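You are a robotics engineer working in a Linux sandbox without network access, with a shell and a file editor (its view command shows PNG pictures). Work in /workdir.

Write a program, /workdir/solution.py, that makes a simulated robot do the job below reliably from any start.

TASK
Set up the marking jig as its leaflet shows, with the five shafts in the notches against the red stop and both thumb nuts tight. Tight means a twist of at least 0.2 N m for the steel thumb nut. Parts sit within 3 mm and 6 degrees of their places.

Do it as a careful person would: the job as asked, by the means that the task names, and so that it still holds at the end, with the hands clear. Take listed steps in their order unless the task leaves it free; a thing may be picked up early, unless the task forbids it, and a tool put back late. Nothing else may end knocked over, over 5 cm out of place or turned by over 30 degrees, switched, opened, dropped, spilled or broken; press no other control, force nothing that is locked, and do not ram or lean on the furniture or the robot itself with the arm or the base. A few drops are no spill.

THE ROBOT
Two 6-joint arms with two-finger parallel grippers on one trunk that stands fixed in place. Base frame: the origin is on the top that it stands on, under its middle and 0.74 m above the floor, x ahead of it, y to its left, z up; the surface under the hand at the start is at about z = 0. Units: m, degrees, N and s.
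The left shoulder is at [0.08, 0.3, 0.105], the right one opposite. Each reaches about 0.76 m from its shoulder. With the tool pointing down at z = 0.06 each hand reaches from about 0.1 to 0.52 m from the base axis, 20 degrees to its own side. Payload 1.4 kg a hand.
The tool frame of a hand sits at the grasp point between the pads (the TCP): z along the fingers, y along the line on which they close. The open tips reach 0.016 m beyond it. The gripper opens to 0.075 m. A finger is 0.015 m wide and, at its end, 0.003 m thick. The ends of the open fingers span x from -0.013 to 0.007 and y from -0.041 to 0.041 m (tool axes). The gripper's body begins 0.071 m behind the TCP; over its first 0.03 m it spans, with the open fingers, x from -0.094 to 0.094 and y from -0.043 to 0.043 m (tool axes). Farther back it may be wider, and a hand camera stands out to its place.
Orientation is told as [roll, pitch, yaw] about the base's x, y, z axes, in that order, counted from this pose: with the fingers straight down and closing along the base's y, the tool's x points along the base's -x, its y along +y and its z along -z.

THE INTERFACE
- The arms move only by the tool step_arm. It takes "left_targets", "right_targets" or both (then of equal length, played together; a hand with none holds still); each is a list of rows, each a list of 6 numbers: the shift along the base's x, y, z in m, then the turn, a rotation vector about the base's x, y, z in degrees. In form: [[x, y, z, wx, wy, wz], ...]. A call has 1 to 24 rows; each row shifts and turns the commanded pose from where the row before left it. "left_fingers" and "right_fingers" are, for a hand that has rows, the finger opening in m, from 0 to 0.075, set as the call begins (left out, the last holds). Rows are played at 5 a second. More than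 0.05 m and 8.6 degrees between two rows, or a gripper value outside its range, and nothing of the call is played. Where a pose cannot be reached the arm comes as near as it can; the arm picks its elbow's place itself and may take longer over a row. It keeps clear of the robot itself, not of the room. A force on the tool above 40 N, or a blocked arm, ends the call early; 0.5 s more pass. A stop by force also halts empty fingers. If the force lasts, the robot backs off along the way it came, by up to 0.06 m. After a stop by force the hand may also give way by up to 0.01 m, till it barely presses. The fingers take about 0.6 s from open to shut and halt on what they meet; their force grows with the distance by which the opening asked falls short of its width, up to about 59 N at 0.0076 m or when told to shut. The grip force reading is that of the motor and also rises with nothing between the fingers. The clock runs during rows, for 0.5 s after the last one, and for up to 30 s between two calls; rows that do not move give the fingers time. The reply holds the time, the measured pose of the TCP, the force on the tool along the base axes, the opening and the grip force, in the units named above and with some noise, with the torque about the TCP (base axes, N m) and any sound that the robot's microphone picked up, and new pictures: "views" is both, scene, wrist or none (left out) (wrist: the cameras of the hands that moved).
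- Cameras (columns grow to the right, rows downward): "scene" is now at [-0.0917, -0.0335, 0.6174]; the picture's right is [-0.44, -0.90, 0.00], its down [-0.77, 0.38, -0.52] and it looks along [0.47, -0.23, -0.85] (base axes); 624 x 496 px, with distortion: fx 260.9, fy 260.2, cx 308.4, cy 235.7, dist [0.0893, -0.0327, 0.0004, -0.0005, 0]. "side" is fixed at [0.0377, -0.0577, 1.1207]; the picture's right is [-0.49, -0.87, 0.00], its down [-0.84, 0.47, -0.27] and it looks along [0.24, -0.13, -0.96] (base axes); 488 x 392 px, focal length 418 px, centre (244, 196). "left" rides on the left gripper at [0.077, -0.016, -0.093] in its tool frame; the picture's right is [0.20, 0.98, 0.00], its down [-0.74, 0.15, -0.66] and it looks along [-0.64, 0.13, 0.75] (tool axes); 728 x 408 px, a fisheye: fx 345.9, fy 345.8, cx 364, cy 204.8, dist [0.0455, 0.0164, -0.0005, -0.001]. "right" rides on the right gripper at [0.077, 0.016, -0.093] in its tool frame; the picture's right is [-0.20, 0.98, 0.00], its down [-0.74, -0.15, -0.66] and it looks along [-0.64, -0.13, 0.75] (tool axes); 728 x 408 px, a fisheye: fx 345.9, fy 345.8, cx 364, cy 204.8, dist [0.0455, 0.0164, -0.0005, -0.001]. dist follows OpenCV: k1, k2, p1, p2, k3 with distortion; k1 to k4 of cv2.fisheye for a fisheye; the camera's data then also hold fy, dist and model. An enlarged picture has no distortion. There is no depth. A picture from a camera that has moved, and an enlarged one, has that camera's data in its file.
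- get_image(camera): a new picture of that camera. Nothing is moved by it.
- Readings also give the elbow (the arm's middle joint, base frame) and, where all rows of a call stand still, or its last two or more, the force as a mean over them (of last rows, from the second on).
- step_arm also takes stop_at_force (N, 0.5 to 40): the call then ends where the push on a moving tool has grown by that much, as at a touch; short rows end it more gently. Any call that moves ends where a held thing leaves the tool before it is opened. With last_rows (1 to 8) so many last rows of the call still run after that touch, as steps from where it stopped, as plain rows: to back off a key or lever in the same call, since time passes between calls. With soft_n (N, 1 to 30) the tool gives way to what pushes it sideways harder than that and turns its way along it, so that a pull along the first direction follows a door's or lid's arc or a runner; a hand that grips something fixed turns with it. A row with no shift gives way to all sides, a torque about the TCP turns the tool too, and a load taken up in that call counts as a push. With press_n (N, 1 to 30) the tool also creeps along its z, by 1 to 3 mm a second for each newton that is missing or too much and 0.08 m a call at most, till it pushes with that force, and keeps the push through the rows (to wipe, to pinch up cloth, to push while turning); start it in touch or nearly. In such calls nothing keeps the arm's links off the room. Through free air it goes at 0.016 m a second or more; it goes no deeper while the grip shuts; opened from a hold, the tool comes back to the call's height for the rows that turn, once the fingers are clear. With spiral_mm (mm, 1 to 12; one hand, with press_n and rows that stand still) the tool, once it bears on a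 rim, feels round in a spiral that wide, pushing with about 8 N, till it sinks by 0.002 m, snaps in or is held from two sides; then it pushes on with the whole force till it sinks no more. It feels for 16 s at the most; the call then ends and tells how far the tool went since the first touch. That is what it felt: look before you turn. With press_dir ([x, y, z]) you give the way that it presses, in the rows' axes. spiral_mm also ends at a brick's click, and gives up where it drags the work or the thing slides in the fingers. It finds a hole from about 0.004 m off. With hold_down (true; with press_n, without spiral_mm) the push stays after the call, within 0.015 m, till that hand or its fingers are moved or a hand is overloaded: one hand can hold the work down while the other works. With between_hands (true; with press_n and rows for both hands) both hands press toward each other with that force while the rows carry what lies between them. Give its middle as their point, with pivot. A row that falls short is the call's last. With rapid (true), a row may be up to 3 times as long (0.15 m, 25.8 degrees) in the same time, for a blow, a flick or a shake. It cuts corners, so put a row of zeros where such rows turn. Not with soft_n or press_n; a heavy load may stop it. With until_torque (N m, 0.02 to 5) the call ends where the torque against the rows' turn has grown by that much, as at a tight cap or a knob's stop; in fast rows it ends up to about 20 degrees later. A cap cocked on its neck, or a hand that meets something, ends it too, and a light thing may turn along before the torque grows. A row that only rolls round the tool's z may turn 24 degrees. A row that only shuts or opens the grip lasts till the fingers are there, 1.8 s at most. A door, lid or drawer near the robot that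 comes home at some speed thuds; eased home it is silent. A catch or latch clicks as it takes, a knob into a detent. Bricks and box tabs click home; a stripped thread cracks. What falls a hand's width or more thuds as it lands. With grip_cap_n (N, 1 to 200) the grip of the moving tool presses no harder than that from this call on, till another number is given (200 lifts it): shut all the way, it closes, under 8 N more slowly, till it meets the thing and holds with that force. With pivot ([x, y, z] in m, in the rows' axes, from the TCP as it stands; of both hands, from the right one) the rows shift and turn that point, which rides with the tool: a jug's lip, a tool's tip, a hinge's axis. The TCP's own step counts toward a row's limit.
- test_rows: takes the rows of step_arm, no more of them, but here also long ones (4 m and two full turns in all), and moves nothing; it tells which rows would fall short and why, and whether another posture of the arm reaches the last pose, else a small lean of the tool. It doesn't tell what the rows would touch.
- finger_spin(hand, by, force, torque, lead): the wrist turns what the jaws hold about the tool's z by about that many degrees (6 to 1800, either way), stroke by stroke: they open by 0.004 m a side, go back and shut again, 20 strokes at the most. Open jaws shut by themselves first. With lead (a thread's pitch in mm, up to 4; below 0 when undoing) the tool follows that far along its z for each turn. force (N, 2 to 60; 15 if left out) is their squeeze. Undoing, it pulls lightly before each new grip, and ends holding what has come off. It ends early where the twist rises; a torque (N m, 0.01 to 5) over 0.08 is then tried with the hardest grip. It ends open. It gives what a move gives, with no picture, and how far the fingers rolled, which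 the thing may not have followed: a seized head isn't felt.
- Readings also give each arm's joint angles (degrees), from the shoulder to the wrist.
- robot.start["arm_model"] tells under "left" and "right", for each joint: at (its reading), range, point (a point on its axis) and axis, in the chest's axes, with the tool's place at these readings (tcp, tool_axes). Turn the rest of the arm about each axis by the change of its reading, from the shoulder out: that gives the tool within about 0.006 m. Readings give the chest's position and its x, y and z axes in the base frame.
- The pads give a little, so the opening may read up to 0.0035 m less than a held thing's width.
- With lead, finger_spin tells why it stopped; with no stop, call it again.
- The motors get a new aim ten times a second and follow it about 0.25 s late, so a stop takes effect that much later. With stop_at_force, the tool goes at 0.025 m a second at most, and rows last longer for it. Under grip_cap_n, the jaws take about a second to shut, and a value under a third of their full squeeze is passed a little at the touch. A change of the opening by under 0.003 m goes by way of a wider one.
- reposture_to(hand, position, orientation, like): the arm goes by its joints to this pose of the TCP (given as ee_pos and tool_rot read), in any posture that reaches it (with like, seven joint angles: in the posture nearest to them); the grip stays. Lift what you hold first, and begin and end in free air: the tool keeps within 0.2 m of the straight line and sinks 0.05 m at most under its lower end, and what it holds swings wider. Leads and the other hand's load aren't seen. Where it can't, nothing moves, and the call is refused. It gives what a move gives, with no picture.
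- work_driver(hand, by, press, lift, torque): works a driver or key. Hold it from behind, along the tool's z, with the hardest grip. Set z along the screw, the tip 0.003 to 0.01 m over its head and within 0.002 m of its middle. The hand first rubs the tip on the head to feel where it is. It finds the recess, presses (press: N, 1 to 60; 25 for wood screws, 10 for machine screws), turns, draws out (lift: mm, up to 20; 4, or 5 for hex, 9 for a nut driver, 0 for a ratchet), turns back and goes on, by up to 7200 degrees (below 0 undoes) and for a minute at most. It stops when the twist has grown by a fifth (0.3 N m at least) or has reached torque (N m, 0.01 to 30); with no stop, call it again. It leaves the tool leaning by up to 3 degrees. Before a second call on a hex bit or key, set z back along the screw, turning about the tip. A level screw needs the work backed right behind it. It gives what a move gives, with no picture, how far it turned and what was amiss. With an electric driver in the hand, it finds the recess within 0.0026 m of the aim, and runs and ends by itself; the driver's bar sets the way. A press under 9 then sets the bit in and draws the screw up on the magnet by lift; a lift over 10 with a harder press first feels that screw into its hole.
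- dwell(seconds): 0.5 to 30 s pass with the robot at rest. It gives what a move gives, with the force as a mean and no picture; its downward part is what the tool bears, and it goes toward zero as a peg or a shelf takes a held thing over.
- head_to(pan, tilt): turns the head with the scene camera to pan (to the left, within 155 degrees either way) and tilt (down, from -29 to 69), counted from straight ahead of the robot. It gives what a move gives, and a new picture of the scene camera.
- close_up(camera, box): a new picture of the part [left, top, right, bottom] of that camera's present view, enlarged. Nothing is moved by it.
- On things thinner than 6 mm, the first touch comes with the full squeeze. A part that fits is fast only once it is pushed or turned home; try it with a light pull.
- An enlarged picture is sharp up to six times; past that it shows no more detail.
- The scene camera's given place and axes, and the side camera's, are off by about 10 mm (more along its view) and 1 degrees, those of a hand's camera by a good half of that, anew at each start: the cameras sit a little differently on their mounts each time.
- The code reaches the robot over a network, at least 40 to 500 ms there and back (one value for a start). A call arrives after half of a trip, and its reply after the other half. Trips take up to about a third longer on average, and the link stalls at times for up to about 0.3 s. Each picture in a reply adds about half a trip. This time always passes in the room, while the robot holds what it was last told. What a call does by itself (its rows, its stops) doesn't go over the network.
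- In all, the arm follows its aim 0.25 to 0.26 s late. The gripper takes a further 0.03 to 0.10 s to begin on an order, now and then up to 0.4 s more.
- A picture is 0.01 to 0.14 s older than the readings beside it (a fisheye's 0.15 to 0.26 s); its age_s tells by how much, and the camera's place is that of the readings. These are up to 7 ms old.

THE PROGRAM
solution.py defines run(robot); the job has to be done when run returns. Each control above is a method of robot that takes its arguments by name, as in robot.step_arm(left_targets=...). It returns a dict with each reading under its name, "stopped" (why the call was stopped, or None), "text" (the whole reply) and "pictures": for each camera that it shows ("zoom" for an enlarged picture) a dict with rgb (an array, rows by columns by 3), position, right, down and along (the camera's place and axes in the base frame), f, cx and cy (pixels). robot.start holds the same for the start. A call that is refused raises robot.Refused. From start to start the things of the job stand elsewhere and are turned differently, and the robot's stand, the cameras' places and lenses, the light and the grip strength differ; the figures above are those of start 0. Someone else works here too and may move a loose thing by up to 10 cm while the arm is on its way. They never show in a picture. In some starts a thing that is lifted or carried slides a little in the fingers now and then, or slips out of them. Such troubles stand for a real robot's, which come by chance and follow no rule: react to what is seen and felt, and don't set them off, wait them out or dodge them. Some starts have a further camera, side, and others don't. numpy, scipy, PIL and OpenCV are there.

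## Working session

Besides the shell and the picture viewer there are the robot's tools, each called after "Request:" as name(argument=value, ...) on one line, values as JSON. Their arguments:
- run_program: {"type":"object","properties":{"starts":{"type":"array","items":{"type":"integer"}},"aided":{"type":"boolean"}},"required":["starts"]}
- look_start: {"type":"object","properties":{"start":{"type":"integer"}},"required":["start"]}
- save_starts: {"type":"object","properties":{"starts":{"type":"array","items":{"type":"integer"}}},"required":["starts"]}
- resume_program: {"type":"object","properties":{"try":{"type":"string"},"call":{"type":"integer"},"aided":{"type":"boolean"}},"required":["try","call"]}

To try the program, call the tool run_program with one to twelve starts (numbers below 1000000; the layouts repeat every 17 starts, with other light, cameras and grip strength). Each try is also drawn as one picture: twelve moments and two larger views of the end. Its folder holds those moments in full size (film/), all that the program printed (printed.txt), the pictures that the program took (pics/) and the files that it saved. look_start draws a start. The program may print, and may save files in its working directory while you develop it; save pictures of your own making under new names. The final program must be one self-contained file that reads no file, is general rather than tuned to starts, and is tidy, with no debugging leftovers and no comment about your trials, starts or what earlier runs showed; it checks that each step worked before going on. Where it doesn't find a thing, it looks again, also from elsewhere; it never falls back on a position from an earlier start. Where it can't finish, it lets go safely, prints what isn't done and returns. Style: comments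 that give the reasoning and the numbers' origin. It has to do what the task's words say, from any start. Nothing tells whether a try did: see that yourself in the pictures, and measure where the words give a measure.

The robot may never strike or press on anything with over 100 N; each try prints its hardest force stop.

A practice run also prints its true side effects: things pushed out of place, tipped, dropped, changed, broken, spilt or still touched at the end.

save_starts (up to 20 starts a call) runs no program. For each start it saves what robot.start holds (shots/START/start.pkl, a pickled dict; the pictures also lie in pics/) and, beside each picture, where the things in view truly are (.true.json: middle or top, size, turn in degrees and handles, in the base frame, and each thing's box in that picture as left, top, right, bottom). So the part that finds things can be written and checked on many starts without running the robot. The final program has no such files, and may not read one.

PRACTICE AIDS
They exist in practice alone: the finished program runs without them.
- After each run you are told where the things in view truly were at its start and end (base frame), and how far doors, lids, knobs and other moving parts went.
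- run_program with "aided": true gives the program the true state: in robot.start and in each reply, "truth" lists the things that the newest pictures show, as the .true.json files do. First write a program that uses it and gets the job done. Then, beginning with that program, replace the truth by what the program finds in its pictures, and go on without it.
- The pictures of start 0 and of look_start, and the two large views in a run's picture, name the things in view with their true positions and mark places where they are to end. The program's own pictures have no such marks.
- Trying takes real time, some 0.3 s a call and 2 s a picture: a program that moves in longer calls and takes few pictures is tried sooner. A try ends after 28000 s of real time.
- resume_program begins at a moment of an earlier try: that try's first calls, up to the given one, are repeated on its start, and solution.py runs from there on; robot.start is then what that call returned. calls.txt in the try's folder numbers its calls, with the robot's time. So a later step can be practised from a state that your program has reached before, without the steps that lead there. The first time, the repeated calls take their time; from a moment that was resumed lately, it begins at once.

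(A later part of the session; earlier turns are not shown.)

```bash
cd /workdir; ls; wc -l src/*.py; ls runs; cat lib.py
```

```text
__pycache__
all_src.py
dat.py
data
dev.py
e0.pkl
ea.pkl
eb.pkl
ex.pkl
f1.pkl
f2.pkl
fing.pkl
fing.py
fing2.py
kin.py
lib.py
montage.py
o1.txt
o2.txt
old
ortho1.py
parshapes.py
pics
runs
s1.txt
s2.txt
shots
show.py
solution.py
src
start0
t1.py
t10.py
t11.py
t12.py
t13.py
t14.py
t15.py
t16.py
t17.py
t18.py
t19.py
t2.py
t3.py
t4.py
t5.py
t6.py
t7.py
t8.py
t9.py
v
   92 src/a_geom.py
  149 src/b_shape.py
   83 src/c_shapes.py
  124 src/d_belief.py
  276 src/e_view.py
   58 src/f_arm.py
  209 src/g_rig.py
  291 src/h_bench.py
  176 src/i_plan.py
 1458 total
002_start1
003_start0
004_start0
004_start18
004_start2
004_start3
005_start0
005_start1
005_start10
005_start11
005_start2
005_start3
005_start4
005_start5
005_start6
005_start7
005_start8
005_start9
006_start12
006_start13
006_start14
006_start15
006_start16
007_start0
007_start7
import glob
def source(upto='z'):
    return ''.join(open(f).read() for f in sorted(glob.glob('/workdir/src/*.py')) if f.split('/')[-1][0]<=upto)
_s=source()
try:
    if open('/workdir/all_src.py').read()!=_s: open('/workdir/all_src.py','w').write(_s)
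except OSError: pass
exec(compile(_s,'/workdir/all_src.py','exec'))
np.set_printoptions(suppress=True,linewidth=200,precision=2)
U=np.array([1e3]*3+[180/np.pi]*3)
def read_pose(r,h): return pose(r[h+'_ee_pos'],Rotation.from_euler('xyz',r[h+'_tool_rot'],degrees=True).as_matrix())@DOWN
def draw(view,bodies,others=(),scale=1,im=None):
    im=view.rgb[:,:,::-1].copy(); im=(255*(im/255.)**0.75).astype('u1')
    im=cv2.resize(im,None,fx=scale,fy=scale,interpolation=cv2.INTER_CUBIC)
    for b in bodies:
        _,px,n,_=view.samples(b.shape,b.T,[o for o in [*bodies,*others] if o is not b])
        if not len(px): continue
        o,w=view.match(px,n,2)
        for p,oo,ww in zip(px,o,w):
            q=(p+0.5)*scale-0.5
            cv2.circle(im,(int(round(q[0]*8)),int(round(q[1]*8))),6,(0,255,0) if abs(oo)<1.2 and ww>.4 else (0,0,255),-1,cv2.LINE_AA,3)
    return im
KIND={'jig plate':'plate','locating dowel':'dowel','brass sleeve':'sleeve','notched rail':'rail','red stop':'stop','clamp bar':'bar','steel shaft':'shaft','steel thumb nut':'nut','peg board':'board'}
def truth_body(t):
    k=KIND[t['name']]; c=np.array(t['centre'],float); R=turn(Z*t['yaw']*DEG)
    if k in('plate','board'): c[2]=0
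    else: c[2]=np.mean(t['foot_top_z']) if not t['tilt'] else c[2]
    if k=='shaft': R=R@turn(X*-90*DEG)
    if k=='nut' and t['tilt']==180: R=turn(X*np.pi)
    return Body(k,pose(c,R))
```

```bash
cd /workdir; cat src/a_geom.py src/b_shape.py src/c_shapes.py
```

```text
import functools
import itertools
from typing import NamedTuple

import cv2
import numpy as np
from scipy import ndimage
from scipy.spatial import ConvexHull
from scipy.spatial.transform import Rotation

MM = 0.001
DEG = np.pi / 180
X, Y, Z = np.eye(3)


# ---------------------------------------------------------------------------
# Poses: 4 x 4 matrices. A twist is a shift and a rotation vector in base axes,
# the turn taken about the pose's own origin, just as in a row of step_arm.
# ---------------------------------------------------------------------------

def unit(v):
    return v / (np.linalg.norm(v, axis=-1, keepdims=True) + 1e-12)


def turn(vector):
    return cv2.Rodrigues(np.asarray(vector, float))[0]


def turn_vector(R):
    return Rotation.from_matrix(R).as_rotvec()


def turn_between(a, b):
    """The least rotation that takes the unit vector a to b."""
    axis = np.cross(a, b)
    if np.linalg.norm(axis) < 1e-9:
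        axis = np.cross(a, X if abs(a[0]) < 0.9 else Y)
    return turn(unit(axis) * np.arccos(np.clip(a @ b, -1, 1)))


def pose(p=(0, 0, 0), R=np.eye(3)):
    T = np.eye(4)
    T[:3, :3], T[:3, 3] = R, p
    return T


def inverse(T):
    return pose(-T[:3, :3].T @ T[:3, 3], T[:3, :3].T)


def apply(T, points):
    """The points under one pose, or under each of a stack of poses."""
    if T.ndim > 2:
        return points @ T[..., :3, :3].swapaxes(-1, -2) + T[..., None, :3, 3]
    return points @ T[:3, :3].T + T[:3, 3]


def twisted(T, twist):
    return pose(T[:3, 3] + twist[:3], turn(twist[3:]) @ T[:3, :3])


def shifted(T, shift):
    T = T.copy()
    T[..., :3, 3] += shift
    return T


def turned(axis, angle):
    """Poses that turn about the x, y or z axis (0, 1, 2) by each angle."""
    T = np.tile(np.eye(4), (*np.shape(angle), 1, 1))
    a, b = (axis + 1) % 3, (axis + 2) % 3
    T[..., a, a] = T[..., b, b] = np.cos(angle)
    T[..., b, a], T[..., a, b] = np.sin(angle), -np.sin(angle)
    return T


def twist_to(A, B):
    return np.r_[B[:3, 3] - A[:3, 3], turn_vector(B[:3, :3] @ A[:3, :3].T)]


def spread(shift, angle, axes=np.eye(3)):
    """Covariance of a twist from its deviations (mm, degrees) along the given axes."""
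    sigma = np.r_[np.ones(3) * shift * MM, np.ones(3) * angle * DEG]
    A = np.kron(np.eye(2), axes)
    return A @ np.diag(sigma ** 2) @ A.T


def carry_over(R, lever):
    """Takes a twist in the axes R to base axes, and to a point that lies lever away."""
    A = np.kron(np.eye(2), R)
    A[:3, 3:] = np.cross(R.T, lever).T
    return A


# ---------------------------------------------------------------------------
# Shapes: convex solids (what hides and what is in the way) and the edges that
# a camera sees on them. Sizes are given in mm.
# ---------------------------------------------------------------------------

class Shape:
    FACES = 14    # every solid is padded to this many planes, so that they stack
    STEP = 1.5    # mm between two samples of an edge

    def __init__(self):
        self.planes = np.zeros((0, self.FACES, 4))
        self.corners = []                 # of each solid
        self.points = np.zeros((0, 3))    # edge samples ...
        self.tangents = np.zeros((0, 3))  # ... and the way the edge runs there
        self.runs = np.zeros(0, int)      # ... and which edge it is
        self.barrels = []                 # upright cylinders: their outline depends on the view

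    def solid(self, corners):
        corners = np.array(corners, float) * MM
        planes = ConvexHull(corners).equations
        planes = planes[np.unique(planes.round(6), axis=0, return_index=True)[1]]
        planes = planes[np.arange(self.FACES) % len(planes)]
        self.planes = np.concatenate([self.planes, planes[None]])
        self.corners.append(corners)
        return self

    def edge(self, points, tangents):
        self.runs = np.r_[self.runs, np.full(len(points), self.runs.max(initial=-1) + 1)]
        self.points = np.vstack([self.points, points * MM])
        self.tangents = np.vstack([self.tangents, tangents])
        return self

    def line(self, *path):
        for a, b in itertools.pairwise(np.array(path, float)):
            count = int(np.linalg.norm(b - a) / self.STEP + 0.37) or 1
            share = (np.arange(count)[:, None] + 0.5) / count
            self.edge(a + share * (b - a), np.tile(unit(b - a), (count, 1)))
        return self

    def ring(self, x, y, z, radius):
        angle = np.linspace(0, 2 * np.pi, 12 + 4 * int(radius * 0.77), endpoint=False)
        out = np.c_[np.cos(angle), np.sin(angle), 0 * angle]
        for half in np.split(out, 2):
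            self.edge([x, y, z] + radius * half, np.cross(Z, half))
        return self

    def block(self, xs, ys, zs):
        return self.solid(list(itertools.product(xs, ys, zs)))

    def prism(self, outline, y0, y1):
        """The edges of an x-z outline drawn out from y0 to y1."""
        for y in (y0, y1):
            self.line(*[(x, y, z) for x, z in outline + outline[:1]])
        for x, z in outline:
            self.line((x, y0, z), (x, y1, z))
        return self

    def box(self, length, width, z0, z1):
        x, y = length / 2, width / 2
        self.prism([(-x, z0), (x, z0), (x, z1), (-x, z1)], -y, y)
        return self.block((-x, x), (-y, y), (z0, z1))

    def rod(self, x, y, z0, z1, radius, bevels=(0, 0)):
        """An upright cylinder; a bevel of None leaves that end without an edge."""
        low, high = (bevel or 0 for bevel in bevels)
        self.barrels.append(np.array([x, y, z0 + low, z1 - high, radius]) * MM)
        for z, bevel, inward in ((z0, bevels[0], 1), (z1, bevels[1], -1)):
            if bevel is not None:
                self.ring(x, y, z + inward * bevel, radius)
        angle = np.arange(12) * np.pi / 6
        return self.solid([(x + radius * np.cos(a), y + radius * np.sin(a), z)
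                           for a in angle for z in (z0, z1)])

    def comb(self, length, y0, y1, z0, z1, notch):
        """A bar with five V notches, each as deep as it is half wide."""
        feet = [-length / 2, *NOTCHES, length / 2]
        outline = [(feet[-1], z0), (feet[0], z0), (feet[0], z1)]
        for x in NOTCHES:
            outline += [(x - notch, z1), (x, z1 - notch), (x + notch, z1)]
        self.prism(outline + [(feet[-1], z1)], y0, y1)
        for a, b in itertools.pairwise(feet):
            tooth = [(x, z) for x, z in outline[1:] + [(feet[-1], z1)] if a <= x <= b]
            self.solid([(x, y, z) for x, z in tooth + [(a, z0), (b, z0)] for y in (y0, y1)])
        return self

    def outline(self, eye):
        """Points, tangents and runs of all edges for a camera at eye (in the shape's frame)."""
        points, tangents, runs = [self.points], [self.tangents], [self.runs]
        for x, y, z0, z1, radius in self.barrels:
            toward = unit(np.array([eye[0] - x, eye[1] - y, 0]))
            cosine = min(radius / (np.hypot(eye[0] - x, eye[1] - y) + 1e-9), 1)
            count = int((z1 - z0) / MM / self.STEP + 0.37) or 1
            heights = z0 + (np.arange(count)[:, None] + 0.5) / count * (z1 - z0)
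            for side in (-1, 1):
                out = cosine * toward + side * np.sqrt(1 - cosine ** 2) * np.array([-toward[1], toward[0], 0])
                points.append([x, y, 0] + radius * out + heights * Z)
                tangents.append(np.tile(Z, (count, 1)))
                runs.append(np.full(count, runs[-1].max(initial=-1) + 1))
        return np.vstack(points), np.vstack(tangents), np.concatenate(runs)

    def hull(self):
        return np.vstack(self.corners)

    def reach(self):
        return np.linalg.norm(self.hull, axis=1).max()

    def core(self):
        """A few points well inside it, its middle among them."""
        low, high = self.hull.min(0), self.hull.max(0)
        grid = low + (high - low) * np.array(list(itertools.product((0.15, 0.3, 0.5, 0.7, 0.85), repeat=3)))
        grid = grid[self.distance(grid) < 0]
        chosen = [np.linalg.norm(grid - grid.mean(0), axis=1).argmin()]
        for _ in range(8):
            chosen.append(np.linalg.norm(grid[:, None] - grid[chosen], axis=2).min(1).argmax())
        return grid[chosen]

    @functools.cache
    def skin(self, step):
        """The corners, and points about step apart all over the surface."""
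        points = []
        for corners in self.corners:
            for triangle in corners[ConvexHull(corners).simplices]:
                count = int(np.ptp(triangle, axis=0).max() / step) + 1
                i, j = np.triu_indices(count + 1)
                points.append(np.c_[i, j - i, count - j] / count @ triangle)
        points = np.vstack(points)
        return np.vstack([self.hull, points[np.unique(np.rint(points / step), axis=0, return_index=True)[1]]])

    def distance(self, points):
        """How far points (in the shape's frame) are from it; below 0 inside."""
        return (self.planes[:, :, :3] @ points.T + self.planes[:, :, 3:]).max(1).min(0)

    def hides(self, eye, points, skin=0.25 * MM):
        """Whether the sight lines from eye to points pass through it, deeper than skin."""
        normals = self.planes[:, :, :3]
        start = (normals @ eye + self.planes[:, :, 3] + skin)[:, :, None]
        slope = normals @ (points - eye).T + 1e-12
        crossing = -start / slope
        enters = np.where(slope < 0, crossing, 0).max(1)
        leaves = np.where(slope > 0, crossing, 1).min(1)
        return (enters < leaves).any(0)


NOTCHES = (-64, -32, 0, 32, 64)


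# The sizes were measured by laying these models over enlarged pictures.
HOLES = [(-45, 53), (45, 53)]
STUDS = [(-104, -5), (104, -5)]
PIN_ROWS = (19, -29)
BOARD_HOLES = list(itertools.product((-58, 58), (-28, 28)))
PLATE_TOP, STUD_TOP = 14, 66


def plate_shape():
    shape = Shape().box(244, 134, 0.7, PLATE_TOP)
    for x, y in HOLES:
        shape.ring(x, y, PLATE_TOP, 6).ring(x, y, PLATE_TOP, 4.1)
    for x, y in itertools.product((-81, 81), PIN_ROWS):
        shape.rod(x, y, PLATE_TOP, 26.5, 3, (None, 1.5))
    for x, y in STUDS:
        shape.rod(x, y, PLATE_TOP, STUD_TOP, 3.9, (None, 2))
    return shape


def board_shape():
    """It has holes for the dowels at one end and pegs at the other; room is left for pegs at both."""
    shape = Shape().box(168, 104, 0.7, 14)
    for y in (-28, 28):
        shape.rod(0, y, 14, 21.5, 3.4, (None, 0))
    for x, y in BOARD_HOLES:
        shape.block((x - 2.5, x + 2.5), (y - 2.5, y + 2.5), (14, 21))
    return shape


def leaflet_shape():
    """An A3 sheet that leans back by 30 degrees from its lower edge, with a frame printed 8.4 mm inside."""
    section = [(0, 0), (0, 2), (148, 259), (152, 257), (152, 0)]
    shape = Shape().solid([(x, y, z) for x, z in section for y in (-210, 210)])
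    for inset in (0, 8.4):
        corners = [(297, 210 - inset), (inset, 210 - inset), (inset, inset - 210), (297, inset - 210)]
        shape.line(*[(0.5 * up, y, 2.1 + 0.866 * up) for up, y in corners])
    return shape


@functools.cache
def fingers_shape(opening):
    """Two pointed wedges, so many mm apart. Their far sides (-x) flare out toward the motor."""
    sections = [(15.8, -4.3, 2.8), (1.7, -16.6, 5.3), (-11.4, -26, 7.6), (-47.8, -51, 22.8), (-62, -60, 25)]
    seen = [(-16.6, 0, 1.7), (-4.3, 0, 15.6), (6.6, 0, 15.8), (6.6, 2.8, 15.8), (6.7, 7.6, -11.4),
            (6.8, 22.8, -47.8)]
    shape = Shape()
    for side in (-1, 1):
        shape.line(*[(x, side * (y + opening / 2), z) for x, y, z in seen])
        for pair in itertools.pairwise(sections):
            shape.solid([(x, side * (y + opening / 2), z) for z, far, thick in pair
                         for x, y in itertools.product((far, 6.7), (0, thick))])
    return shape


SHAPES = {
    "plate": plate_shape(),
    "board": board_shape(),
    "rack": Shape().box(168, 78, 0.7, 4).comb(168, 30, 38, 4, 17.5, 6).comb(168, -38, -30, 4, 17.5, 6),
    "stop": Shape().box(160, 15, -14, 14),
    "rail": Shape().comb(180, -8, 8, -11, 11, 7).ring(-81, 0, 11, 4.2).ring(81, 0, 11, 4.2),
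    "bar": Shape().box(232, 20, -6, 6),
    "shaft": Shape().rod(0, 0, -50, 50, 6, (1, 1)),
    "dowel": Shape().rod(0, 0, -17, 17, 4, (1, 1)),
    "sleeve": Shape().rod(0, 0, -15.5, 15.5, 9, (0.4, 0.4)),
    "nut": Shape().rod(0, 0, -1.5, 9.5, 13).rod(0, 0, -9.5, -1.5, 7.5),
    "leaflet": leaflet_shape(),
    # The robot's own parts, rounded up.
    "palm": Shape().block((-96, 8), (-45, 45), (-200, -66)),
    "camera": Shape().block((8, 96), (-42, 42), (-125, -69)),
    "foot": Shape().block((-38, 38), (-104, 104), (0, 2)),
    "turret": Shape().block((-42, 48), (-36, 36), (0, 136)),
    "upper arm": Shape().block((-32, 32), (-36, 36), (-30, 300)),
    "mast": Shape().rod(12, 0, 0, 25, 54).solid(
        [(x + dx, y, z) for x, z in ((10, 25), (-90, 450)) for dx in (-32, 32) for y in (-32, 32)]),
}
for end, face in itertools.product((-1, 1), repeat=2):
    SHAPES["stop"].ring(45 * end, 0, 14 * face, 4.5)
    SHAPES["bar"].ring(104 * end, 0, 6 * face, 5)
for face in (-1, 1):
    SHAPES["sleeve"].ring(0, 0, 15.5 * face, 4.6)
    SHAPES["nut"].ring(0, 0, 9.5 * face, 5)
```

```bash
cd /workdir; cat src/d_belief.py src/e_view.py
```

```text
# ---------------------------------------------------------------------------
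# Belief: one Kalman filter over the poses of all things and over the errors of
# the head and the arms. A picture tells where a thing is from a camera; the
# filter shares that out, so every look also calibrates the arm that took it.
# ---------------------------------------------------------------------------

class Belief:
    SIZE = 240    # room for two arms, the head and some thirty things

    def __init__(self):
        self.P = np.zeros((self.SIZE, self.SIZE))
        self.members = []

    def enrol(self, member, doubt):
        """Gives member this covariance, and no ties to what was known before."""
        if member not in self.members:
            taken = [i for other in self.members for i in other.slots]
            member.slots = np.setdiff1d(np.arange(self.SIZE), taken)[:len(doubt)]
            self.members.append(member)
        self.P[member.slots] = self.P[:, member.slots] = 0
        self.loosen(member, doubt)

    def drop(self, member):
        self.members.remove(member)

    def loosen(self, member, doubt):
        self.P[np.ix_(member.slots, member.slots)] += doubt

    def rehang(self, body, parent, doubt):
        """From now on body rides on parent (None: the bench), give or take doubt (base axes)."""
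        T, motion = body.T, body.motion(body.at)
        if parent:
            motion = motion - parent.motion(body.at)
        body.parent, body.T = parent, T
        into = carry_over(body.frame[:3, :3].T, np.zeros(3))
        change = np.eye(self.SIZE)
        change[body.slots] = into @ motion
        self.P = change @ self.P @ change.T
        self.loosen(body, into @ doubt @ into.T)

    def between(self, body, carrier):
        """The covariance of body's pose as carrier has it."""
        link = body.motion(body.at) - carrier.motion(body.at)
        return link @ self.P @ link.T

    def learn(self, body, carrier, twist, before, after):
        """Takes in that body lies twist off, with its covariance down from before to after."""
        link = body.motion(body.at) - carrier.motion(body.at)
        gain = self.P @ link.T @ np.linalg.inv(before)
        self.P -= gain @ (before - after) @ gain.T
        self.P = (self.P + self.P.T) / 2
        change = gain @ twist
        for member in self.members:
            member.nudge(change[member.slots])


class Body:
    """A thing with a shape. It stands on the bench or rides on a parent: a hand or another body."""

    def __init__(self, kind, T, parent=None):
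        self.kind, self.shape, self.parent = kind, SHAPES[kind], parent
        self.T, self.slots = T, None

    @property
    def frame(self):
        return self.parent.T if self.parent else np.eye(4)

    @property
    def T(self):
        return self.frame @ self.local

    @T.setter
    def T(self, T):
        self.local = inverse(self.frame) @ T

    @property
    def at(self):
        return self.T[:3, 3]

    def nudge(self, change):
        self.local = twisted(self.local, change)

    def motion(self, point):
        """The twist that each of the filter's numbers gives to this body, taken at point."""
        motion = self.parent.motion(point) if self.parent else np.zeros((6, Belief.SIZE))
        motion[:, self.slots] += carry_over(self.frame[:3, :3], point - self.at)
        return motion


class Solid(NamedTuple):
    """A part of the robot: it hides things and is in the way, but is not looked for."""
    shape: Shape
    T: np.ndarray


class Carrier:
    """What a camera rides on. update() sets its true pose T, and the basis: how T moves with its errors."""

    def __init__(self, belief, sigmas):
        self.belief, self.errors = belief, np.zeros(len(sigmas))
        self.T, self.basis = np.eye(4), np.zeros((6, len(sigmas)))
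        belief.enrol(self, np.diag(np.square(sigmas)))

    def update(self):
        raise NotImplementedError

    def nudge(self, change):
        self.errors += change
        self.update()

    def motion(self, point):
        motion = np.zeros((6, Belief.SIZE))
        motion[:, self.slots] = carry_over(np.eye(3), point - self.T[:3, 3]) @ self.basis
        return motion

    def forget(self, share, sigmas):
        """The last errors (as many as sigmas) belong to one posture: a move loses a share of them."""
        slots, kept = self.slots[-len(sigmas):], np.sqrt(1 - share)
        self.errors[-len(sigmas):] *= kept
        self.belief.P[slots] *= kept
        self.belief.P[:, slots] *= kept
        self.belief.P[slots, slots] += share * np.square(sigmas)


# ---------------------------------------------------------------------------
# Seeing: the edges of a shape are laid over a picture and drawn to its edges.
# ---------------------------------------------------------------------------

def camera_pose(picture):
    u, _, v = np.linalg.svd(np.array([picture["right"], picture["down"], picture["along"]]).T)
    return pose(picture["position"], u @ v)


def edge_weight(step):
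    """Grain makes steps of about 1 grey level a pixel, the faintest true edges about 4."""
    step = np.maximum(step, 0)
    return step * step / (step * step + 9)


class Sighting(NamedTuple):
    T: np.ndarray         # the pose that fits best
    doubt: np.ndarray     # its covariance
    support: float        # the share of the visible edges that the picture bears out
    count: int            # of edge samples in sight
    surprise: float       # how many deviations it lies from where it was expected

    @property
    def merit(self):
        return self.support - 0.004 * self.surprise ** 2


class View:
    """An enlarged picture. Its camera sits at mount on the carrier: a hand or the head."""
    TURNS = 12    # edge directions that the search tells apart

    def __init__(self, picture, carrier, mount):
        self.rgb, self.carrier, self.mount = picture["rgb"], carrier, mount
        self.f, self.centre = picture["f"], np.array([picture["cx"], picture["cy"]]) - 0.5
        self.size = np.array(self.rgb.shape[1::-1])
        smooth = cv2.GaussianBlur(self.rgb.astype(np.float32), (0, 0), 0.8)
        # Steel mirrors the bench, so it often differs in hue alone: hue counts double.
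        grey = smooth.mean(2, keepdims=True)
        smooth = (2 * smooth - grey) * np.float32(110 / np.percentile(grey[::4, ::4], 70))
        self.slopes = [cv2.Scharr(smooth, -1, *way, scale=1 / 32) for way in ((1, 0), (0, 1))]
        self.maps = {}

    @property
    def T(self):
        return self.carrier.T @ self.mount

    def project(self, points):
        """Pixels and depths of base-frame points."""
        local = apply(inverse(self.T), points)
        depth = np.maximum(local[..., 2:], 1e-4)
        return local[..., :2] / depth * self.f + self.centre, depth[..., 0]

    def holds(self, pixels, rim=3):
        return ((pixels >= rim) & (pixels <= self.size - 1 - rim)).all(-1)

    def direction(self, normals):
        angle = np.arctan2(normals[..., 1], normals[..., 0])
        return np.rint(angle / np.pi * self.TURNS).astype(int) % self.TURNS

    def edge_maps(self, reach):
        """For each direction, how strong an edge lies within about reach pixels (0 to 255)."""
        if 0 not in self.maps:
            du, dv = self.slopes
            uu, uv, vv = (np.einsum("ijk,ijk->ij", a, b) for a, b in ((du, du), (du, dv), (dv, dv)))
            self.maps[0] = []
            for angle in np.arange(self.TURNS) * np.pi / self.TURNS:
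                c, s = float(np.cos(angle)), float(np.sin(angle))
                across = np.maximum(c * c * uu + 2 * c * s * uv + s * s * vv, 0)
                step = np.sqrt(across) - 1.5 * np.sqrt(np.maximum(uu + vv - across, 0))
                ahead, behind = (cv2.warpAffine(step, np.array([[1, 0, d * c], [0, 1, d * s]]),
                                                step.shape[::-1]) for d in (1, -1))
                crest = step * ((step >= ahead) & (step >= behind))
                self.maps[0].append((255 * edge_weight(crest)).astype(np.uint8))
        if reach not in self.maps:
            disc = cv2.getStructuringElement(cv2.MORPH_ELLIPSE, (2 * reach - 1,) * 2)
            self.maps[reach] = np.array([cv2.GaussianBlur(cv2.dilate(edges, disc), (0, 0), 0.5 * reach)
                                         for edges in self.maps[0]])
        return self.maps[reach]

    def samples(self, shape, T, others, spacing=4):
        """The edge samples that nothing hides: points, pixels, normals in the picture, votes.

        The samples of one edge share its error, so however long it is, it has at most six
        votes. Else a shaft's sides would outvote its ends.
        """
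        eye = self.T[:3, 3]
        points, tangents, runs = shape.outline(apply(inverse(T), eye))
        points, tangents = apply(T, points), tangents @ T[:3, :3].T
        pixels, depth = self.project(points)
        normals = unit(self.project(points + 1e-4 * tangents)[0] - pixels)[:, ::-1] * [1, -1]
        keep = np.flatnonzero(self.holds(pixels) & (depth > 0.02))
        for solid, where in [(shape, T)] + [(body.shape, body.T) for body in others]:
            sights = points[keep] - eye
            share = np.clip(sights @ (where[:3, 3] - eye) / (sights ** 2).sum(1), 0, 1)
            near = np.linalg.norm(eye + share[:, None] * sights - where[:3, 3], axis=1) < solid.reach
            if near.any():
                into = inverse(where)
                near[near] = solid.hides(apply(into, eye), apply(into, points[keep[near]]))
                keep = keep[~near]
        # One sample to each cell and direction, so that far edges count no more than near ones.
        cell = np.c_[pixels[keep] // spacing, self.direction(normals[keep]) // 3] @ [1, 1e4, 1e8]
        keep = keep[np.sort(np.unique(cell, return_index=True)[1])]
        return points[keep], pixels[keep], normals[keep], 1 / (1 + np.bincount(runs[keep])[runs[keep]] / 6)

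    def ballot(self, shape, T, others, count):
        """Points, pixels and normals of so many samples, drawn by their votes."""
        *samples, votes = self.samples(shape, T, others)
        some = np.searchsorted(np.cumsum(votes), (np.arange(count) + 0.5) / count * votes.sum())
        return [values[some[:count * (len(votes) > 0)]] for values in samples]

    def score(self, maps, pixels, normals):
        """How well each row of pixels lies on edges with these normals, from 0 to 1."""
        u, v = ((pixels[..., k] + 0.5).clip(0, self.size[k] - 1).astype(np.int32) for k in (0, 1))
        return maps[self.direction(normals), v, u].mean(-1) / 255

    def match(self, pixels, normals, reach):
        """For each sample the offset along its normal to the likeliest edge, and that edge's weight."""
        span = int(np.ceil(reach)) + 1
        offsets = np.arange(-span, span + 0.1, 0.5)
        where = (pixels[:, None] + offsets[:, None] * normals[:, None]).astype(np.float32)
        du, dv = (cv2.remap(slope, where, None, cv2.INTER_LINEAR) for slope in self.slopes)
        nu, nv = normals[:, None, :1], normals[:, None, 1:]
        step = np.linalg.norm(du * nu + dv * nv, axis=-1) - np.linalg.norm(du * nv - dv * nu, axis=-1)
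        before, here, after = step[:, :-2], step[:, 1:-1], step[:, 2:]
        crest = np.where((here >= before) & (here > after), np.maximum(here, 0), 0)
        best = np.arange(len(pixels)), (np.sqrt(crest) * np.exp(-(offsets[1:-1] / reach) ** 2)).argmax(1)
        bend = np.minimum(before[best] - 2 * here[best] + after[best], -1e-6)
        fine = np.clip(0.25 * (before[best] - after[best]) / bend, -0.25, 0.25)
        return offsets[1:-1][best[1]] + fine, edge_weight(crest[best])

    def flow(self, points, origin):
        """How the points' pixels move with a twist about origin: an array of points x 2 x 6."""
        pixels, depth = self.project(points)
        axes = self.T[:3, :3].T
        slope = (self.f * axes[:2] - (pixels - self.centre)[:, :, None] * axes[2]) / depth[:, None, None]
        return np.concatenate([slope, np.cross((points - origin)[:, None], slope)], axis=2)

    def search(self, shape, T, doubt, others, tries=12000, keep=4):
        """The few poses within three deviations of T at which edges lie best, and their reach."""
        points, _, normals = self.ballot(shape, T, others, 100)
        root = np.linalg.cholesky(doubt)
        # Along the main axes of the edges' motion, a grid as fine as the edge maps are wide.
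        flow = np.einsum("nk,nkj->nj", normals, self.flow(points, T[:3, 3]) @ root)
        _, sizes, axes = np.linalg.svd(flow / np.sqrt(len(points)), full_matrices=False)
        if sizes.max(initial=0) < 0.8:
            return [T], 2
        for reach in (2, 3, 4, 6, 9, 14):
            halves = (3 * sizes / reach).astype(int)
            if np.prod(2.0 * halves + 1) < 4 * tries:
                break
        grid = np.indices(2 * halves + 1).reshape(len(halves), -1).T - halves
        steps = grid * reach / np.maximum(sizes, 1e-6) @ axes
        inside = np.linalg.norm(steps, axis=1) <= 3.3
        grid, steps = grid[inside], steps[inside]
        moves = root[:3].T[:, None] + np.cross(root[3:].T[:, None], points - T[:3, 3])
        pixels = self.project(points + np.tensordot(steps, moves, 1))[0]
        score = self.score(self.edge_maps(reach), pixels, normals) - 0.006 * (steps ** 2).sum(1)
        found = []
        while len(found) < keep and score.max() > -1:
            best = score.argmax()
            found.append(twisted(T, root @ steps[best]))
            score[(np.abs(grid - grid[best]).max(1) <= 2) | (score < score[best] - 0.15)] = -1
        return found, reach

    def refine(self, shape, start, T, doubt, others, reach):
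        """Draws the shape from start onto the edges, while doubt holds it toward T."""
        stiffness, found = np.linalg.inv(doubt), start
        for reach in [r for r in (14, 8, 5) if r <= 1.8 * reach] + [3, 2, 2]:
            points, pixels, normals, votes = self.samples(shape, found, others)
            if len(points) < 8:
                return Sighting(T, doubt, 0.0, len(points), 0.0)
            offset, strength = self.match(pixels, normals, reach)
            slope = np.einsum("nk,nkj->nj", normals, self.flow(points, found[:3, 3]))
            # An edge is seen to 0.3 pixels and modelled to 0.15 mm.
            variance = 0.3 ** 2 + (0.15 * MM * self.f / self.project(points)[1]) ** 2
            weight = 0.6 * strength * votes / variance
            back, change = twist_to(found, T), np.zeros(6)
            for scale in (0.6 * reach, 0.4 * reach, 0.3 * reach):
                miss = offset - slope @ change
                trust = weight / (1 + miss ** 2 / (scale ** 2 + variance)) ** 2
                H = stiffness + slope.T @ (trust[:, None] * slope)
                change = np.linalg.solve(H, stiffness @ back + slope.T @ (trust * offset))
            found = twisted(found, change)
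        off = twist_to(T, found)
        support = np.average(strength * np.exp(-((offset - slope @ change) / 1.6) ** 4), weights=votes)
        return Sighting(found, np.linalg.inv(H), float(support), len(points), np.sqrt(off @ stiffness @ off))

    def locate(self, shape, T, doubt, others, **effort):
        """The best Sighting of a shape that is expected at T with covariance doubt."""
        count = len(self.samples(shape, T, others, spacing=6)[0])
        if count < 8:
            return Sighting(T, doubt, 0.0, count, 0.0)
        starts, reach = self.search(shape, T, doubt, others, **effort)
        return max((self.refine(shape, start, T, doubt, others, reach) for start in starts),
                   key=lambda seen: seen.merit)


class Overview(View):
    """Pictures from one place, redrawn as that of one camera that looks straight down.

    In it a thing looks much the same wherever it lies, so it can be sought by sliding a
    drawing of it about. The pictures' given poses become mounts through into.
    """
    PIXEL = 0.7 * MM
    AREA = np.array([[-0.07, -0.88], [0.70, 0.72]])    # all that the hands can reach

    def __init__(self, pictures, carrier, into):
        cameras = [carrier.T @ into @ camera_pose(picture) for picture in pictures]
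        eye = cameras[0][:3, 3]
        down, f = pose(eye, np.array([-Y, -X, -Z]).T), eye[2] / self.PIXEL
        low, high = self.AREA.clip(eye[:2] - 1.5 * eye[2], eye[:2] + 1.5 * eye[2])
        size, centre = ((high - low)[::-1] / self.PIXEL).astype(int), (high - eye[:2])[::-1] / self.PIXEL
        total, weights = 0, 0
        for picture, camera in zip(pictures, cameras):
            lenses = [np.array([[k, 0, u], [0, k, v], [0, 0, 1]]) for k, u, v in
                      ((picture["f"], picture["cx"] - 0.5, picture["cy"] - 0.5), (f, *centre))]
            warp = lenses[0] @ camera[:3, :3].T @ down[:3, :3] @ np.linalg.inv(lenses[1])
            # A picture weighs the more, the farther from its rim or from the black beyond the lens.
            lit = np.pad(cv2.blur(picture["rgb"], (3, 3)).max(2)[1:-1, 1:-1] > 1, 1).astype(np.uint8)
            tent = (cv2.distanceTransform(lit, cv2.DIST_L2, 3) - 3).clip(1e-3, 60)
            drawn = cv2.warpPerspective(np.dstack([picture["rgb"].astype(np.float32), tent]), warp,
                                        tuple(size.tolist()), flags=cv2.INTER_LINEAR | cv2.WARP_INVERSE_MAP,
                                        borderMode=cv2.BORDER_REPLICATE)
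            total, weights = total + drawn[..., :3] * drawn[..., 3:], weights + drawn[..., 3:]
        self.covered = weights[..., 0] > 1
        whole = {"rgb": total / weights, "f": f, "cx": centre[0] + 0.5, "cy": centre[1] + 0.5}
        super().__init__(whole, carrier, inverse(carrier.T) @ down)

    def holds(self, pixels, rim=3):
        return super().holds(pixels, rim) & self.read(self.covered, pixels)

    def read(self, mask, pixels):
        u, v = np.moveaxis(pixels.clip(0, self.size - 1).astype(int), -1, 0)
        return mask[v, u]

    def ground(self, pixels, height):
        """The points at this height that the pixels show."""
        rays = np.c_[(pixels - self.centre) / self.f, np.ones(len(pixels))] @ self.T[:3, :3].T
        return self.T[:3, 3] + rays * (height - self.T[2, 3]) / rays[:, 2:]

    def shadow(self, solids):
        """The pixels that these bodies cover."""
        mask = np.zeros(self.covered.shape, np.uint8)
        for solid in solids:
            for corners in solid.shape.corners:
                pixels, depths = self.project(apply(solid.T, corners))
                if depths.min() > 0.01:
                    cv2.fillConvexPoly(mask, cv2.convexHull(np.rint(pixels).astype(np.int32)), 1)
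        return mask

    def erase(self, pixels, normals):
        """Edges that are accounted for drop out of the further search."""
        maps = self.edge_maps(4)
        for pixel, direction in zip(pixels.astype(int).tolist(), self.direction(normals)):
            for k in (-1, 0, 1):
                cv2.circle(maps[(direction + k) % self.TURNS], pixel, 4, 0, -1)

    def colours(self):
        """Masks by name. Set against the bench's own colour, they hold in any light."""
        red, green, blue = np.log(cv2.GaussianBlur(self.rgb, (0, 0), 1.2) + 4).transpose(2, 0, 1)
        tones = np.array([red - green, blue - green, green])
        some = tones[:, ::5, ::5][:, self.covered[::5, ::5]]
        greenness = -some[0] - 0.5 * some[1]
        bench = np.median(some[:, greenness > np.percentile(greenness, 65)], axis=1)
        warm, cold, light = tones - bench[:, None, None].astype(np.float32)
        # So measured, the plate is (0.2, 0.1, -0.7), red (1.3, 0), brass (0.4, -0.8), steel (0.2, 0.1).
        other = (np.hypot(warm, cold) > 0.13) & self.covered
        grey = other & (np.abs(warm - 0.25) < 0.3) & (cold > -0.3)
        # What is over 17 cm across is a wall or a leaflet.
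        vast = cv2.morphologyEx(other.astype(np.uint8), cv2.MORPH_OPEN, np.ones((243, 243)))
        return {"other": other, "red": other & (warm > 0.8), "brass": other & (cold < -0.5) & (warm < 0.8),
                "dark": grey & (light < -0.3), "steel": grey & (light > -0.3), "pale": grey & (light > 0),
                "vast": vast}
```

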